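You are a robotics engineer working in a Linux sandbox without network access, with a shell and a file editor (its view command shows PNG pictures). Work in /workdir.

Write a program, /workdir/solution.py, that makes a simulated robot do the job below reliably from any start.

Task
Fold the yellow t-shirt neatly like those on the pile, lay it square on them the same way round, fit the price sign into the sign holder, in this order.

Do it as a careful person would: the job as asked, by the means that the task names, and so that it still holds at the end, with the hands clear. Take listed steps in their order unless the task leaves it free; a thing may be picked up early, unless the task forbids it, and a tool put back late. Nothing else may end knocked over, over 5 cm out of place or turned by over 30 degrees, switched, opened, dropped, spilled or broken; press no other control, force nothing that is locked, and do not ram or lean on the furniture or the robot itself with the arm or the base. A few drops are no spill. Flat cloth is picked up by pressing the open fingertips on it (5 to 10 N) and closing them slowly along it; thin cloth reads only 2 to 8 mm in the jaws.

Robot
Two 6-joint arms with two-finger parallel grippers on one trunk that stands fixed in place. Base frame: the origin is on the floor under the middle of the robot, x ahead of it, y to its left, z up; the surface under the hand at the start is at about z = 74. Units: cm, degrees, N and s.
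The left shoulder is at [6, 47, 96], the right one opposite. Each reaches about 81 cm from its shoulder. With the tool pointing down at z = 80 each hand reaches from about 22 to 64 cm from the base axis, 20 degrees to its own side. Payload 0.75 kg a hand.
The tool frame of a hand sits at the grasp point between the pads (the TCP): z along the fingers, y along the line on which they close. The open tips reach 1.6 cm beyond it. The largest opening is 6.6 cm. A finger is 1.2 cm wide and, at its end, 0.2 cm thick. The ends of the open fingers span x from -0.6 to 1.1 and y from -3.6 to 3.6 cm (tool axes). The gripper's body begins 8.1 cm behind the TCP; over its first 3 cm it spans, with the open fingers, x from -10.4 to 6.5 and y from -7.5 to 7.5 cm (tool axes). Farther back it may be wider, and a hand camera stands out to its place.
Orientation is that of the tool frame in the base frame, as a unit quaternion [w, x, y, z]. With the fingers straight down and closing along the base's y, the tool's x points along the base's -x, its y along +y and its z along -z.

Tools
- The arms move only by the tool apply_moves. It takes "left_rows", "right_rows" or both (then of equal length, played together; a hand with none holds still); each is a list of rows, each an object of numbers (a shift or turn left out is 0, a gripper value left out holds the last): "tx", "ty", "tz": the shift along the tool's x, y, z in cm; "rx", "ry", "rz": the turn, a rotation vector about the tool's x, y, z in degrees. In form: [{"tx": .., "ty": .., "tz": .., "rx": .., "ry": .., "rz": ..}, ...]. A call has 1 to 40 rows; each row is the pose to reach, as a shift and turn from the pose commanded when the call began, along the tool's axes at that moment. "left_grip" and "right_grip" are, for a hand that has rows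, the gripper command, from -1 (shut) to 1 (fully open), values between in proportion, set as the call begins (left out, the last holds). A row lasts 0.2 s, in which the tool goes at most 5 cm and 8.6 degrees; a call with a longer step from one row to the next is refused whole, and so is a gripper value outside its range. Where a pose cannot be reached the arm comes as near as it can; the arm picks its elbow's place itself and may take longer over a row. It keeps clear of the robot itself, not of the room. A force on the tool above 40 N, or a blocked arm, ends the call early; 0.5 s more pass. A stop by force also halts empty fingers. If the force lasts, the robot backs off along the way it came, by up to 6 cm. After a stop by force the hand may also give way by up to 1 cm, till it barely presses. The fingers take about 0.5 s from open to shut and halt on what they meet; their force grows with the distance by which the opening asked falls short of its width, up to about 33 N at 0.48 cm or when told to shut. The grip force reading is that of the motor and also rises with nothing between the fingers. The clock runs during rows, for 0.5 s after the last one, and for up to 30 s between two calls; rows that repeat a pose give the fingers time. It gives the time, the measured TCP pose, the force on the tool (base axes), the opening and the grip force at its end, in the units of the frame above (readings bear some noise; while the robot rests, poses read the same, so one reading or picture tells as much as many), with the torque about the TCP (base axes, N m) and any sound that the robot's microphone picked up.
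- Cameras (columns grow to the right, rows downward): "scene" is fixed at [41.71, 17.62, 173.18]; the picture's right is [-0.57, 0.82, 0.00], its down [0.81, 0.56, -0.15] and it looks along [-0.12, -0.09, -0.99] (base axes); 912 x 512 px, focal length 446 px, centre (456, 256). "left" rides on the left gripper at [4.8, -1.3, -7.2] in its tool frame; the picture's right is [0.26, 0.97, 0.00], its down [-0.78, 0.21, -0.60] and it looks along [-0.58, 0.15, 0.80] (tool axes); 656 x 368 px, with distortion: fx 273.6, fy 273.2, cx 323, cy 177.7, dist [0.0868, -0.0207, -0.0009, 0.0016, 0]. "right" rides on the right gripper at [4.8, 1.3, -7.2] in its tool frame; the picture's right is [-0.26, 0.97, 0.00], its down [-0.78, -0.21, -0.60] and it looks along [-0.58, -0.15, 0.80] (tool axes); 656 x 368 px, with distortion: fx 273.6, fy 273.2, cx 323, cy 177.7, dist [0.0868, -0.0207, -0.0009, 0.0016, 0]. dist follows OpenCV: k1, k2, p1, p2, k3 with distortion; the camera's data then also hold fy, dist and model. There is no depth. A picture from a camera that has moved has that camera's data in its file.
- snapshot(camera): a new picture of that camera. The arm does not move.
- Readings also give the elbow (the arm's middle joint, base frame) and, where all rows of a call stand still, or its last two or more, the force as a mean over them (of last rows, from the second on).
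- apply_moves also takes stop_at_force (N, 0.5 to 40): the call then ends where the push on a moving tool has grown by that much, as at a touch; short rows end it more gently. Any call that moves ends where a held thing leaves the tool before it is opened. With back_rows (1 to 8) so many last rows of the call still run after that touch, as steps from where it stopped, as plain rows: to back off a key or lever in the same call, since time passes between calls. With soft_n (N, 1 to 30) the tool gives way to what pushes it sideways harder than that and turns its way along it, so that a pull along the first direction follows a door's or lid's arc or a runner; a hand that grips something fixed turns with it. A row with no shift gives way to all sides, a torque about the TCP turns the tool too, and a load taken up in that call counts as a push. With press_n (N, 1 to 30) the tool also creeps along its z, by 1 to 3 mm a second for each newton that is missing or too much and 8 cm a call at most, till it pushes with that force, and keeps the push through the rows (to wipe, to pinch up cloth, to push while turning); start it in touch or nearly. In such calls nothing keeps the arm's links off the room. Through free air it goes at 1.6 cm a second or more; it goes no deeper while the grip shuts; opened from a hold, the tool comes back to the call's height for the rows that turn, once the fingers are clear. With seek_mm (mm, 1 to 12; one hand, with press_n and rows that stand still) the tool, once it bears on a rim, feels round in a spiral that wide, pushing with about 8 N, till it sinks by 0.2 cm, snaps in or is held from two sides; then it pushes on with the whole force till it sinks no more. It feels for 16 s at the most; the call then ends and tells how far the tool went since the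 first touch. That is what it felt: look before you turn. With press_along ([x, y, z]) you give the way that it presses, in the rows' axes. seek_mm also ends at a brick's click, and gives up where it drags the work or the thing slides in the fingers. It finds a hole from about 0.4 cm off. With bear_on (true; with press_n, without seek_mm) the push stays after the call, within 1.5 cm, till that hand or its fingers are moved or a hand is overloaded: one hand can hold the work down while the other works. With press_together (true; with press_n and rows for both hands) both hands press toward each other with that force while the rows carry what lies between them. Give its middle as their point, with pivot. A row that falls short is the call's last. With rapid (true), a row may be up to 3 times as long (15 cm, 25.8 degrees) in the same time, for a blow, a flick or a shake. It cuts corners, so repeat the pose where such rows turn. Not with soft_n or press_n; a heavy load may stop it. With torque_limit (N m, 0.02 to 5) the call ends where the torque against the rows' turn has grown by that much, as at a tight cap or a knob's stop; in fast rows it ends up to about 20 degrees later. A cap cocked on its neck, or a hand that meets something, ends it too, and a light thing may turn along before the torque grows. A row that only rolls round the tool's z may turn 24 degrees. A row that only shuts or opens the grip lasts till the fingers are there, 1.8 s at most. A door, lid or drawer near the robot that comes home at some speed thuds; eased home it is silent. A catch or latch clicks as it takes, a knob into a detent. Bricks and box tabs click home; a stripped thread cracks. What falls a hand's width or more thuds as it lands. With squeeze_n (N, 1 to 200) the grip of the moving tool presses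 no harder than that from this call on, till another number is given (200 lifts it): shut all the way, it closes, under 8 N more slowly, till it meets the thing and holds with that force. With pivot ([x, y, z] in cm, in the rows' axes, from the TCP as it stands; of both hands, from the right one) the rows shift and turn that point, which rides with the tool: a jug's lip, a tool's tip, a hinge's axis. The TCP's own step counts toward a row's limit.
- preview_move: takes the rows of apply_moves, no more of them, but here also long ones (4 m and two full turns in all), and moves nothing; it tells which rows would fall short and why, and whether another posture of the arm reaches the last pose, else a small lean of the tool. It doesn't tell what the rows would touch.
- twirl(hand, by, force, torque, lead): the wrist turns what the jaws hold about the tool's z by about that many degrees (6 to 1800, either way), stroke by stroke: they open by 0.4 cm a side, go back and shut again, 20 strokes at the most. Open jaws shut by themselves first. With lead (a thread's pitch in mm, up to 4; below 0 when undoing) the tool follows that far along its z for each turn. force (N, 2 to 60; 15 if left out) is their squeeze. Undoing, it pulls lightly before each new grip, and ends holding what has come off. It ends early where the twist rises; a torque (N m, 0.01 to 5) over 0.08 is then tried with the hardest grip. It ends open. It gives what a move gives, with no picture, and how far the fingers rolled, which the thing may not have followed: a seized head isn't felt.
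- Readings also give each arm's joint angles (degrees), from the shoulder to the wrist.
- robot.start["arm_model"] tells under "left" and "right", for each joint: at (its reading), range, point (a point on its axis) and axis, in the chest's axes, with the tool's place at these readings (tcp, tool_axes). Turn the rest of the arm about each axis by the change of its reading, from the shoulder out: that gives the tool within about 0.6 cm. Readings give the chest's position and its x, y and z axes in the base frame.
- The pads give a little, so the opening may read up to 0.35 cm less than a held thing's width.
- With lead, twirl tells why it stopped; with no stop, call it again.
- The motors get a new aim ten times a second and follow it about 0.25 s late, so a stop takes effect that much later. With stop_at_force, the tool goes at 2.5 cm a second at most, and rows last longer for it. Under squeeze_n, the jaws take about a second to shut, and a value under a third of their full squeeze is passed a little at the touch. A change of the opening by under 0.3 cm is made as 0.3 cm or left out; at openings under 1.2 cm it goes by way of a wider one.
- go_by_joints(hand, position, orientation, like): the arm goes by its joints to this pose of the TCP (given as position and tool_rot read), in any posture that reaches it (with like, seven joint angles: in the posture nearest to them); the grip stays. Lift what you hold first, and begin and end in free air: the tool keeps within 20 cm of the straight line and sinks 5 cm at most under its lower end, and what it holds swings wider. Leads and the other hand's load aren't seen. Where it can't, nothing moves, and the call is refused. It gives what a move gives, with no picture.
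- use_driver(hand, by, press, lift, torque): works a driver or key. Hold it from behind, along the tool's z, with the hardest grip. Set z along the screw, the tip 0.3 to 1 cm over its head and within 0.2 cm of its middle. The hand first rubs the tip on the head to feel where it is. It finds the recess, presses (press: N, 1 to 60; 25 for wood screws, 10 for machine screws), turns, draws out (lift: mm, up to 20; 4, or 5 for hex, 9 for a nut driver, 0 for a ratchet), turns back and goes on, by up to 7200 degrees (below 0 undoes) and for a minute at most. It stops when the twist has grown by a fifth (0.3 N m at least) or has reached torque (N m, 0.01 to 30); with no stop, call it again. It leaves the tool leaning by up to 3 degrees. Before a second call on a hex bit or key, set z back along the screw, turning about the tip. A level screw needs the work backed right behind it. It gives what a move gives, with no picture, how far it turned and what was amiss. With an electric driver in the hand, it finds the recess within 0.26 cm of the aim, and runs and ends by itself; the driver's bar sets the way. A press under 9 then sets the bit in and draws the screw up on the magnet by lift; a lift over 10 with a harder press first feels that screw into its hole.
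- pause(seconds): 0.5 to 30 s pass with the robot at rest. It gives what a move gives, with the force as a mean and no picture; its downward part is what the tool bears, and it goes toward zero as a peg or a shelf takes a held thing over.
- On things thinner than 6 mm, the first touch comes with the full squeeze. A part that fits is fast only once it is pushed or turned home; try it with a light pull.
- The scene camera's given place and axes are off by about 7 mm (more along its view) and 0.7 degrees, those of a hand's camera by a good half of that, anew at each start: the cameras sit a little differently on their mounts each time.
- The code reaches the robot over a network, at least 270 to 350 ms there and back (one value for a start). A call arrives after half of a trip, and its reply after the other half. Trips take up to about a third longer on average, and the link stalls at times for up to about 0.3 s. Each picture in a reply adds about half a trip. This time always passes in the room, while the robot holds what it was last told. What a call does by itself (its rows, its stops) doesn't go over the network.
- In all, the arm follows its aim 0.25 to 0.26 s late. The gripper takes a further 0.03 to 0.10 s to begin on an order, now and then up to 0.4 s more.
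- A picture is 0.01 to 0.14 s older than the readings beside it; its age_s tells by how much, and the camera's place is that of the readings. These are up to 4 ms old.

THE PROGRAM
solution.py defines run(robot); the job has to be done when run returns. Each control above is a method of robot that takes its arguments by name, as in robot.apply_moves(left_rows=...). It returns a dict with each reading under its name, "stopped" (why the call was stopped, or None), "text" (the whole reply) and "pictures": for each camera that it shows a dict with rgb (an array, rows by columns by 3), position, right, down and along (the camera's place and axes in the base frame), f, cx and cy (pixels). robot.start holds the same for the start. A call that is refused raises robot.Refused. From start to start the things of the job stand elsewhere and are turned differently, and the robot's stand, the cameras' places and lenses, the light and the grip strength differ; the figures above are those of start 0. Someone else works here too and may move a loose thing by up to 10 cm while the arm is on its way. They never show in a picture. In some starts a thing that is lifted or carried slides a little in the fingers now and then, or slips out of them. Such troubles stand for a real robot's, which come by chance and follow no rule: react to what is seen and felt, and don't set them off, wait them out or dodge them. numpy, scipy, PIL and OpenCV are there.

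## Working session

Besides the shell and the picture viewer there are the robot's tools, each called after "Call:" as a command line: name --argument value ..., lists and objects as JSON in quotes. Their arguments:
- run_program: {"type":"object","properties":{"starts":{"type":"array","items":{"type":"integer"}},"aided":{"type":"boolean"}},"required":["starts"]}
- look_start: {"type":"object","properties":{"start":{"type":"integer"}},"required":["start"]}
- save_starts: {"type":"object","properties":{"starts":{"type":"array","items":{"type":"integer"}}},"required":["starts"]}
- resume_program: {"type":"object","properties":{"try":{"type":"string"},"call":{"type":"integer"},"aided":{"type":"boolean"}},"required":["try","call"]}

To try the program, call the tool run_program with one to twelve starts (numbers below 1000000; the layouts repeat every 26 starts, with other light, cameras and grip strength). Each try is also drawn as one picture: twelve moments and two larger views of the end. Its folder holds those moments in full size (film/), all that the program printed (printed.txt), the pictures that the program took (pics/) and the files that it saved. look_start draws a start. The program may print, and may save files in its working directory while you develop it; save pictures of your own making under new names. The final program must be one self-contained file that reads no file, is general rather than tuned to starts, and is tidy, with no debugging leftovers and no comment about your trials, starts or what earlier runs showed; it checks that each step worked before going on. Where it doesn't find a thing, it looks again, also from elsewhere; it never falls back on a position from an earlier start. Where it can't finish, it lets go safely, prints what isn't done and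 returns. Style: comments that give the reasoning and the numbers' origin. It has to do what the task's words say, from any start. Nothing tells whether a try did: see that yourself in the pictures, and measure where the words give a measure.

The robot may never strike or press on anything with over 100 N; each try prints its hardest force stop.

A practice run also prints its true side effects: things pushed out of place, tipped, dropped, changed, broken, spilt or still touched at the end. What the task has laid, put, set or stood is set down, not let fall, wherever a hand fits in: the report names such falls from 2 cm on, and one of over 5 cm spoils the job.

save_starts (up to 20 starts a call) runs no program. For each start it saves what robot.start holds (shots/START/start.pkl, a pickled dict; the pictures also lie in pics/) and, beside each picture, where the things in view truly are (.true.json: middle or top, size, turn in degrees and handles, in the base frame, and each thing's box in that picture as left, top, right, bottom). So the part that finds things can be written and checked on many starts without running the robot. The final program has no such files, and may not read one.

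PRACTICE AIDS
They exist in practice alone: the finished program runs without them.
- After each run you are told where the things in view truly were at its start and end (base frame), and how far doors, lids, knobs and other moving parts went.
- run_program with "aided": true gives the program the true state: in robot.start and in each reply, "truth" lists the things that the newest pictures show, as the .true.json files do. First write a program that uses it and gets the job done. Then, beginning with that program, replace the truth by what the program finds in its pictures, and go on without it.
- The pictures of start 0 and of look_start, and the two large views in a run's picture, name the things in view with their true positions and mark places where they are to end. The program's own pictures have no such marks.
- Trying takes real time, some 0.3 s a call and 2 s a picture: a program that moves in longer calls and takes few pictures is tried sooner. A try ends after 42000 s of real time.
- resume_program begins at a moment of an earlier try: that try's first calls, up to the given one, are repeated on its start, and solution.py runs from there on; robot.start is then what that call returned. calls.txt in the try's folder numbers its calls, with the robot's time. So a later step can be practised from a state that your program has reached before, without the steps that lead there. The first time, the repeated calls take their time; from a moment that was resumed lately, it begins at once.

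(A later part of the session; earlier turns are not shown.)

View /workdir/view/a.jpg

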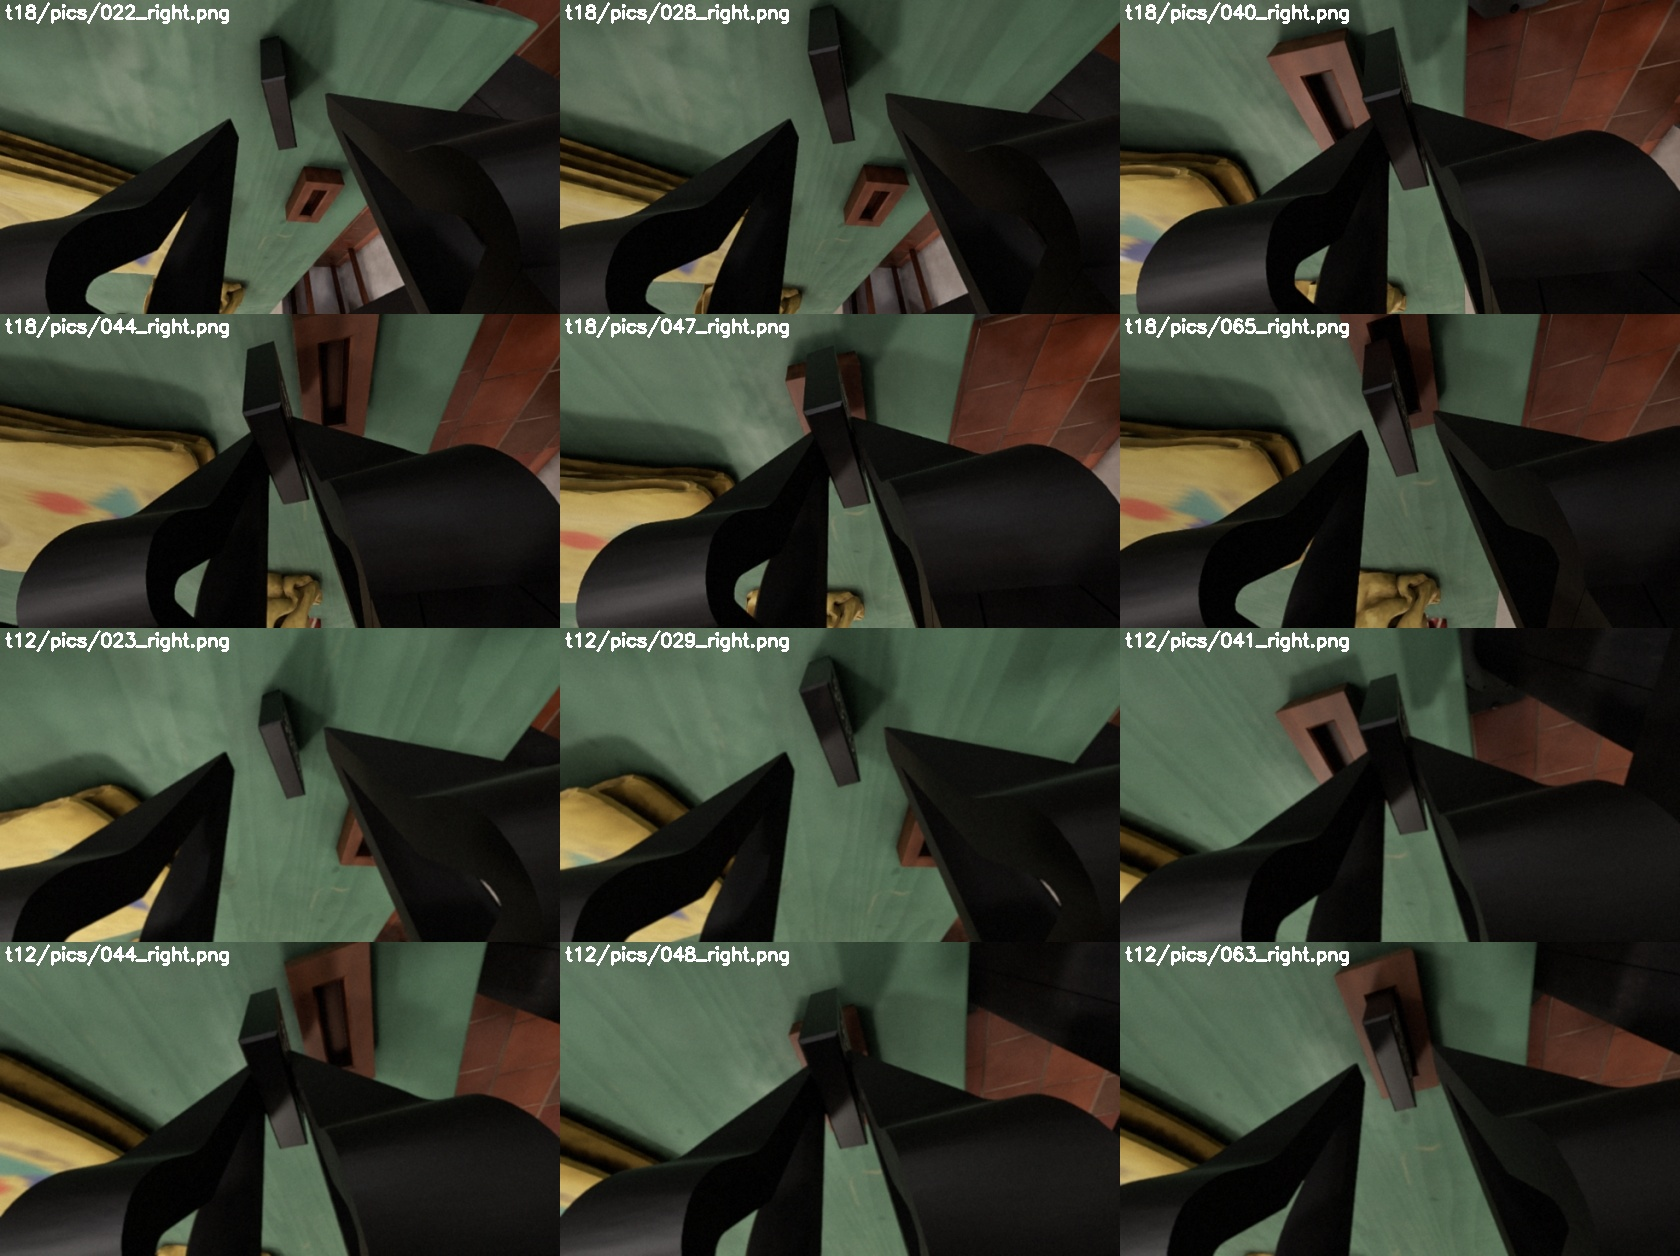

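```bash
cd /workdir && cat src/p1.py src/p2.py
```

```text
"""Fold the yellow t-shirt, lay it on the pile, then fit the price sign into its holder.

Units are cm, degrees and N, in the base frame. A "heading" is an angle about the vertical,
0 being straight ahead.
"""
import cv2
import numpy as np
from scipy import ndimage
from scipy.optimize import minimize
from scipy.spatial.transform import Rotation as Rot

TABLE = 74.0
HANDS = ("left", "right")
SHOULDER = {"left": np.array([6.0, 47.0, 96.0]), "right": np.array([6.0, -47.0, 96.0])}
UP = np.array([0.0, 0.0, 1.0])
TIP = 1.6                       # the fingertips' reach beyond the TCP

# Sizes of the things, as measured on them.
PILE_LONG, PILE_WIDE, PILE_TOP = 22.9, 18.9, 78.2
BODY_WIDE = 31.0                # the shirt from side seam to side seam
SIGN_WIDE, SIGN_THICK, SIGN_HIGH = 5.0, 1.2, 5.0
HOLDER_LONG, HOLDER_WIDE, HOLDER_TOP = 8.1, 4.3, 76.0
SLOT_LONG, SLOT_WIDE, SLOT_FLOOR = 5.3, 1.5, 74.6


class Trouble(Exception):
    """A step did not work; the message says what was seen or felt."""


# ---------------------------------------------------------------- geometry

def vec(*values):
    return np.array(values, float)


def at(point, z):
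    """The point moved to height z."""
    return vec(point[0], point[1], z)


def unit(v):
    return v / np.linalg.norm(v)


def way(heading):
    return vec(np.cos(np.radians(heading)), np.sin(np.radians(heading)), 0)


def heading_of(v):
    return np.degrees(np.arctan2(v[1], v[0]))


def wrap(angle):
    return (angle + 180) % 360 - 180


def nearest_turn(angle, target, period=180):
    """The angle, plus whole periods, that is nearest to the target."""
    return angle + period * round((target - angle) / period)


def ramp(x, zero, one):
    return np.clip((x - zero) / (one - zero), 0, 1)


class Place:
    """A point on the table with a heading: the frame in which a flat thing is described."""

    def __init__(self, origin, heading):
        self.origin, self.heading = at(origin, 0), float(heading)
        self.ahead, self.left = way(heading), way(heading + 90)

    def __call__(self, ahead, left=0.0, z=0.0):
        return self.origin + self.ahead * ahead + self.left * left + UP * z

    def to_base(self, points):
        return self.origin + points @ np.array([self.ahead, self.left, UP])

    def to_own(self, points):
        return (points - self.origin) @ np.array([self.ahead, self.left, UP]).T

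    def outside(self, points, long, wide):
        """How far points lie outside a rectangle about the origin; negative within it."""
        own = np.abs(self.to_own(points))
        return np.maximum(own[..., 0] - long / 2, own[..., 1] - wide / 2)


# ---------------------------------------------------------------- arms

UPPER_ARM, FOREARM, HAND = 30.59, 30.0, 20.0      # from the robot's arm model


def aim(heading, tilt=0.0):
    """The tool pointing down, then tipped toward the heading; its jaws close level, across it."""
    z = way(heading) * np.sin(np.radians(tilt)) - UP * np.cos(np.radians(tilt))
    y = way(heading + 90)
    return Rot.from_matrix(np.stack([np.cross(y, z), y, z], 1))


def bearing(hand, point):
    return heading_of(point - SHOULDER[hand])


def distance(hand, points):
    return np.linalg.norm((points - SHOULDER[hand])[..., :2], axis=-1)


def reach(z, tilt=None):
    """How far from its shoulder a hand gets at height z, with that tilt or else with the best.

    The shoulder's stop leaves the elbow 30.23 out and at z = 100.65 at the lowest.
    """
    if tilt is None:
        return 30.23 + np.sqrt(np.maximum((FOREARM + HAND) ** 2 - (z - 100.65) ** 2, 0))
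    t = np.radians(tilt)
    return 30.23 + HAND * np.sin(t) + np.sqrt(np.maximum(FOREARM ** 2 - (z + HAND * np.cos(t) - 100.65) ** 2, 0))


def posture(hand, point, turn):
    """For a pose of the tool: the reach to spare (cm) and the bend of the wrist (degrees)."""
    along = turn.apply(UP)
    wrist = point - HAND * along - SHOULDER[hand]
    out, span = np.hypot(*wrist[:2]), np.linalg.norm(wrist)
    rise = np.arctan2(wrist[2], out)
    straight = UPPER_ARM + FOREARM
    spare = straight - span if rise > np.radians(8.75) else FOREARM - np.hypot(out - 30.23, wrist[2] - 4.65)
    span = min(span, straight - 0.01)
    rise += np.arccos((UPPER_ARM ** 2 + span ** 2 - FOREARM ** 2) / (2 * UPPER_ARM * span))
    forearm = unit(wrist - UPPER_ARM * (unit(at(wrist, 0)) * np.cos(rise) + UP * np.sin(rise)))
    return spare, np.degrees(np.arccos(np.clip(forearm @ along, -1, 1)))


def leaned(hand, point, turn, spare=1.2, least=0.0):
    """The pose, with the tool tipped away from the shoulder just enough to reach the point."""
    axis, options = way(bearing(hand, point) - 90), []
    for lean in np.arange(least, 125, 1.5):
        option = Rot.from_rotvec(axis * lean, degrees=True) * turn
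        room, bend = posture(hand, point, option)
        if bend < 114:                            # the wrist's stop is at 126
            if room >= spare:
                return point, option
            options.append((room, lean, option))
    return point, max(options)[2]


def radial(hand, point, least=0.0):
    """The easiest pose at a point: the tool in the arm's own plane."""
    return leaned(hand, point, aim(bearing(hand, point)), least=least)


def between(a, b, share):
    return a[0] + (b[0] - a[0]) * share, a[1] * Rot.from_rotvec((a[1].inv() * b[1]).as_rotvec() * share)


class Arms:
    """Moves the hands through poses (point, rotation) given in the base frame."""

    def __init__(self, robot):
        self.robot, self.reply = robot, robot.start
        self.aimed = {hand: self.pose(hand) for hand in HANDS}

    def pose(self, hand):
        w, x, y, z = self.reply[hand + "_tool_rot"]
        return np.array(self.reply[hand + "_position"], float), Rot.from_quat([x, y, z, w])

    def lag(self, hand):
        """Where the hand is, less where it is told to be: the soft joints trail and sag."""
        return self.pose(hand)[0] - self.aimed[hand][0]

    def opening(self, hand):
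        return self.reply[hand + "_opening"]

    def play(self, rows, jaws=None, **options):
        """One row for each pose, jaws being openings in cm. True if all rows ran to their end."""
        for first in range(0, len(next(iter(rows.values()))), 40):
            call = {hand + "_grip": float(np.clip(width / 3.3 - 1, -1, 1)) for hand, width in (jaws or {}).items()}
            for hand, poses in rows.items():
                origin, back = self.aimed[hand][0], self.aimed[hand][1].inv()
                steps = [[*back.apply(point - origin), *(back * turn).as_rotvec(degrees=True)]
                         for point, turn in poses[first:first + 40]]
                call[hand + "_rows"] = [dict(zip(("tx", "ty", "tz", "rx", "ry", "rz"), np.round(step, 3).tolist()))
                                        for step in steps]
            self.reply = self.robot.apply_moves(**call, **options)
            cut = bool(self.reply["stopped"]) or "out of reach" in self.reply["text"]
            for hand, poses in rows.items():
                self.aimed[hand] = poses[first:first + 40][-1]
            self.note(rows)  #DEV
            for hand in rows:
                if cut or "press_n" in options:
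                    self.aimed[hand] = self.pose(hand)
            if cut:
                return False
        return True

    def cut_up(self, routes, step, keep_in_reach):
        rows = {hand: [] for hand in routes}
        last = dict(self.aimed)
        for goals in zip(*routes.values()):
            goals = dict(zip(routes, goals))
            # A row may turn by 8.6 degrees at most.
            count = max(max(np.linalg.norm(point - last[hand][0]) / step,
                            np.degrees((last[hand][1].inv() * turn).magnitude()) / 8.3)
                        for hand, (point, turn) in goals.items())
            count = max(1, int(np.ceil(count - 1e-6)))
            for hand, goal in goals.items():
                for i in range(1, count):
                    pose = between(last[hand], goal, i / count)
                    short = keep_in_reach and posture(hand, *pose)[0] < 0.8
                    rows[hand].append(leaned(hand, *pose, spare=0.8) if short else pose)
                rows[hand].append(goal)
            last.update(goals)
        return rows

    def move(self, routes, jaws=None, step=4.8, hold=0, **options):
        """Take each hand along its list of poses, in rows of that step, then hold for some rows."""
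        rows = self.cut_up(self.cut_up(routes, step, True), step, False)
        return self.play({hand: poses + poses[-1:] * hold for hand, poses in rows.items()}, jaws, **options)

    def go(self, hand, *poses, jaws=None, **options):
        return self.move({hand: poses}, None if jaws is None else {hand: jaws}, **options)

    def set_jaws(self, jaws, **options):
        return self.play({hand: [self.aimed[hand]] for hand in jaws}, jaws, **options)

    def pressing(self, hand, force):
        """The options for a call that presses straight down."""
        return {"press_n": force, "press_along": self.aimed[hand][1].inv().apply(-UP).tolist()}

    def jump(self, hand, pose, bend=90):
        """Go by the joints, elbow up and forearm unrolled; this also frees a locked, straight arm."""
        x, y, z, w = pose[1].as_quat().tolist()
        waist = bearing(hand, pose[0]) * (1 if hand == "right" else -1)
        self.reply = self.robot.go_by_joints(hand=hand, position=pose[0].tolist(), orientation=[w, x, y, z],
                                             like=[float(waist), 0, 0, 90, 0, bend, 0])
        self.aimed[hand] = self.pose(hand) if self.reply["stopped"] else pose
        self.note([hand])  #DEV

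    def park(self, hands=HANDS):
        """Lift the hands and swing them out to the sides, out of the scene camera's view."""
        lifts = {hand: [leaned(hand, at(self.aimed[hand][0], max(self.aimed[hand][0][2], 96)), self.aimed[hand][1])]
                 for hand in hands if self.pose(hand)[0][2] < 95}
        if lifts:
            self.move(lifts)
        for hand in hands:
            self.jump(hand, radial(hand, SHOULDER[hand] + way(30 if hand == "left" else -30) * 30 + UP * 14))

    def approach(self, hand, pose):
        """Come from the parking place to a pose well above the table."""
        self.jump(hand, pose, posture(hand, *pose)[1])
```

```bash
cd /workdir && cat src/p3.py src/dev.py && ls dev runs shots
```

```text
# ---------------------------------------------------------------- pictures

class View:
    """A picture, sorted into the colours of the job, with the camera that took it."""

    def __init__(self, picture, shift=np.zeros(3), table_colour=None):
        self.position = np.array(picture["position"], float) + shift
        self.axes = np.array([picture["right"], picture["down"], picture["along"]], float)
        self.focal = vec(picture["f"], picture.get("fy", picture["f"]))
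        self.centre = vec(picture["cx"], picture["cy"])
        self.dist = picture.get("dist")
        # Colour ratios are taken relative to the green table's, which cancels the camera's
        # colour cast and most of the shadows.
        rgb = cv2.GaussianBlur(picture["rgb"].astype(np.float32), (0, 0), 0.7)
        r, g, b = np.moveaxis(np.log(rgb + 4), -1, 0)
        ratios = np.stack([r - g, b - g, g], -1)
        greenish = (r - g < -0.1) & (b - g < -0.05) & (rgb[..., 1] > 50)
        if greenish.mean() > 0.02:
            table_colour = np.median(ratios[greenish], axis=0)
        elif table_colour is None:
            table_colour = vec(-0.19, -0.25, np.log(120))
        red, blue, light = np.moveaxis(ratios - table_colour, -1, 0).astype(np.float32)
        # Clusters as (red, blue): table (0, 0), cloth (0.4, -0.4), holder (0.7, -0.05), sign and
        # robot (0.3, 0.2), the print's mountain (0.1, 0.6) and sun (1.05, -0.15).
        self.maps = {
            "table": ramp(red, 0.26, 0.10) * ramp(red, -0.26, -0.16) * ramp(blue, 0.20, 0.10),
            "cloth": ramp(red, 0.12, 0.30) * ramp(blue + 1.3 * np.maximum(red - 0.42, 0), -0.05, -0.25),
            "holder": ramp(red, 0.25, 0.55) * ramp(blue, -0.32, -0.20) * ramp(light, -0.15, -0.35),
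            "dark": ramp(light, -0.30, -0.70) * ramp(blue + 0.5 * red, 0.05, 0.25) * ramp(red, 0.60, 0.45),
            "mountain": ramp(blue, 0.35, 0.50) * ramp(light, -1.0, -0.8),
            "sun": ramp(red, 0.75, 0.90) * ramp(light, -0.65, -0.50),
            "light": light,
        }

    def project(self, points):
        own = (points - self.position) @ self.axes.T
        xy = own[..., :2] / np.maximum(own[..., 2:], 1e-3)
        if self.dist is not None:
            k1, k2, p1, p2, k3 = self.dist
            x, y = xy[..., 0], xy[..., 1]
            r2 = np.minimum(x * x + y * y, 3.0)       # the model folds back beyond the picture
            radial = 1 + k1 * r2 + k2 * r2 ** 2 + k3 * r2 ** 3
            xy = np.stack([x * radial + 2 * p1 * x * y + p2 * (r2 + 2 * x * x),
                           y * radial + p1 * (r2 + 2 * y * y) + 2 * p2 * x * y], -1)
        return xy * self.focal + self.centre

    def sample(self, colour, points):
        """How much the picture shows of a colour at these points; NaN where they are out of view."""
        uv = self.project(points)
        return ndimage.map_coordinates(self.maps[colour], [uv[..., 1], uv[..., 0]], order=1, cval=np.nan)

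    def sees(self, points):
        return ~np.isnan(self.sample("table", points))


class Chart:
    """A grid over the ground that the arms can reach, to see pictures as from straight above."""
    STEP = 0.25
    XY = np.stack(np.meshgrid(np.arange(15, 95, STEP), np.arange(-50, 75, STEP), indexing="ij"), -1)

    @classmethod
    def of(cls, view, colour, z):
        return view.sample(colour, np.dstack([cls.XY, np.full(cls.XY.shape[:2], z)]))

    @classmethod
    def blobs(cls, mask, least):
        """The connected parts of at least that area (cm2), each as its points, largest first."""
        labels, count = ndimage.label(mask)
        sizes = np.bincount(labels.ravel(), minlength=count + 1) * cls.STEP ** 2
        found = [k for k in np.argsort(-sizes) if k and sizes[k] >= least]
        return [np.pad(cls.XY[labels == k], ((0, 0), (0, 1))) for k in found]


class Outline:
    """The edge of an upright prism, to be matched against the edge of a colour in a picture.

    corners run counter-clockwise in the thing's own frame. A side that faces the camera ends in
    the picture at the thing's foot, any other at its top.
    """

    def __init__(self, colour, corners, foot, top, closed=True, spacing=0.5):
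        corners = np.array(corners, float)
        points, normals = [], []
        for a, b in list(zip(corners, np.roll(corners, -1, 0)))[:None if closed else -1]:
            count = max(1, round(np.linalg.norm(b - a) / spacing))
            points += [[*(a + (b - a) * (i + 0.5) / count), 0] for i in range(count)]
            normals += [unit(vec(b[1] - a[1], a[0] - b[0], 0))] * count
        self.colour, self.foot, self.top = colour, foot, top
        self.points, self.normals = np.array(points), np.array(normals)

    def contrast(self, view, place, band):
        """Per edge point, the colour's share just inside minus just outside; NaN if unseen."""
        points = place.to_base(self.points)
        normals = place.to_base(self.normals) - place.origin
        facing = np.sum((view.position - points) * normals, -1) > 0
        points[:, 2] = np.where(facing, self.foot, self.top)
        steps = np.array([-1, -0.6, -0.2, 0.2, 0.6, 1])[:, None, None] * band
        shares = view.sample(self.colour, points + normals * steps)
        return shares[:3].mean(0) - shares[3:].mean(0)

    def match(self, view, place, band):
        """The share of the edge that is in view, and its mean contrast there."""
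        contrast = self.contrast(view, place, band)
        seen = ~np.isnan(contrast)
        return seen.mean(), contrast[seen].mean() if seen.any() else 0.0


def descend(cost, start, steps):
    start = np.array(start, float)
    simplex = np.vstack([start, start + np.diag(steps)])
    return minimize(cost, start, method="Nelder-Mead",
                    options={"initial_simplex": simplex, "xatol": 0.01, "fatol": 0.01})


def fit(view, outlines, guesses, bands):
    """The place, near one of the guesses, where the outlines match best; bands narrow in turn."""
    def cost(x, band):
        return -sum(np.nansum(outline.contrast(view, Place(x, x[2]), band)) for outline in outlines)

    size = np.linalg.norm(outlines[0].points, axis=1).mean()
    found = sorted(([*guess.origin[:2], guess.heading] for guess in guesses), key=lambda x: cost(x, bands[0]))[:4]
    for band in bands:
        fits = [descend(lambda x: cost(x, band), x, [band, band, np.degrees(band / size)]) for x in found]
        found = [min(fits, key=lambda result: result.fun).x]
    return Place(found[0], found[0][2])


def box(long, wide):
    return [(-long / 2, -wide / 2), (long / 2, -wide / 2), (long / 2, wide / 2), (-long / 2, wide / 2)]


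def mirrored(right_half):
    return right_half + [(ahead, -left) for ahead, left in right_half[::-1]]


def print_outlines(neck, z):
    """The sun and the blue mountain on the chest, for a shirt with its neck points that far ahead."""
    sun = [(neck - 12 + 1.5 * np.cos(a), -2.35 + 1.5 * np.sin(a)) for a in np.arange(12) * np.pi / 6]
    mountain = [(neck - 17.2, 0.3), (neck - 15.3, -0.6), (neck - 13, 1.0), (neck - 13, 2.4), (neck - 17.2, 5.2)]
    return [Outline("sun", sun, z, z), Outline("mountain", mountain, z, z)]


# A folded shirt from above, about the middle of its box, collar ahead.
FOLDED = mirrored([(-11, -4), (-10.3, -8.4), (0, -8.9), (8.8, -9), (9.6, -6.9), (11, -5.1), (9.9, -2)])
PILE_LOOK = [Outline("cloth", FOLDED, TABLE + 1, PILE_TOP - 0.3), *print_outlines(11, PILE_TOP)]
HOLDER_LOOK = [Outline("holder", box(HOLDER_LONG, HOLDER_WIDE), TABLE + 0.5, HOLDER_TOP, spacing=0.25)]
SIGN_LOOK = [Outline("dark", box(SIGN_WIDE, SIGN_THICK), TABLE, TABLE + SIGN_HIGH, spacing=0.2)]


import time, pickle, sys
_F=open('log.txt','w'); _T0=time.time(); _N=[0]
def log(*a): print(*[np.round(x,2) if isinstance(x,(np.ndarray,float)) else x for x in a],file=_F,flush=True)
Place.__repr__=lambda s:'(%.1f %.1f h%.1f)'%(s.origin[0],s.origin[1],s.heading)
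def _note(s,hands):
    L=s.reply; f=sys._getframe(1)
    while isinstance(f.f_locals.get('self'),Arms) and f.f_code.co_name not in('park',): f=f.f_back
    extra=[l[:150] for l in L['text'].split('\n') if l and not l.startswith(('clock','left_','right_','chest','stops so far')) and 'joints allow' not in l]
    log(f"[{_N[0]} {f.f_code.co_name} t={L['clock']} w={time.time()-_T0:.0f}]",' | '.join(f"{h[0]} {np.round(L[h+'_position'],1)} e{np.round(s.lag(h),1)} F{np.round(L[h+'_ft_force']).astype(int)} o{L[h+'_opening']} g{L[h+'_grip_force']} q{np.round(L[h+'_joint angles'][3:]).astype(int)}" for h in hands),extra or '')
Arms.note=_note
_play=Arms.play
def play(self,rows,*a,**k):
    for h,p in rows.items():
        m=min(posture(h,*q)[0] for q in p)
        if m<0: log('   REACH',_N[0]+1,h,round(m,1))
    return _play(self,rows,*a,**k)
Arms.play=play
TRUTH={}
class Spy:
    def __init__(s,r): s.r=r; s.start=r.start; s.Refused=r.Refused; s.keep(r.start); s.saved=[]
    def keep(s,res):
        T={}
        for t in res.get('truth') or []: T.setdefault(t['name'],[]).append(t)
        TRUTH.update(T); return T
    def __getattr__(s,k):
        def f(**a):
            res=getattr(s.r,k)(**a); _N[0]+=1
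            if k=='snapshot':
                T=s.keep(res); s.saved.append({'n':_N[0],'camera':a['camera'],'truth':T,**{q:v for q,v in res.items() if q not in('pictures','truth','text')}}); pickle.dump(s.saved,open('snaps.pkl','wb'))
                log('  snap',_N[0],a['camera'],*([('own',t['own_corners'],t['neck'],t['top_z']) for t in T.get('yellow t-shirt',[])] if a['camera']=='scene' else [(t['centre'],t['yaw'],t['tilt']) for t in T.get('price sign',[])]),*[(t['centre'][:2],t['yaw']+90) for t in T.get('folded yellow t-shirt',[])])
            return res
        return f
def run(robot):
    try: main(Spy(robot))
    except Exception as e:
        import traceback; log(traceback.format_exc()); print('EXC',repr(e)[:200])
dev:
chain.py
colors.py
cover.py
e1.py
e10.py
e11.py
e12.py
e13.py
e14.py
e2.py
e3.py
e4.py
e5.py
e6.py
e7.py
e8.py
e9.py
fitclear.py
geo.py
heaps.py
lay.py
lib0.py
lib1.py
lib2.py
mock.py
mont.py
plan.py
plantest.py
reach.py
rows.py
shift.py
show.py
tops.py
v1.py

runs:
002_start1
004_start19
005_start19
005_start2
005_start8
006_start11
006_start15
006_start19
006_start2
006_start22
006_start8
007_start11
007_start19
007_start2
007_start22
007_start8
008_start19
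008_start2
008_start22
008_start8
009_start19
010_start19
011_start1
011_start11
011_start16
011_start19
011_start2
011_start22
011_start6
011_start8
012_start1
012_start11
012_start16
012_start19
012_start2
012_start22
012_start6
012_start8
013_start0
013_start10
013_start11
013_start19
013_start2
013_start22
013_start5
013_start6
014_start0
014_start11
014_start19
014_start2
014_start22
014_start5
014_start6
014_start8
015_start15
016_start10
016_start11
016_start16
016_start22
016_start24
016_start7
017_start2
018_start2
020_start17
020_start18
020_start2
020_start4
021_start12
021_start17
021_start18
021_start2
021_start23
021_start4

shots:
0
1
10
11
12
13
14
15
16
17
18
19
2
20
21
22
23
24
25
26
27
28
29
3
30
31
32
33
34
35
36
37
38
39
4
40
41
42
43
44
45
5
6
7
8
9
```

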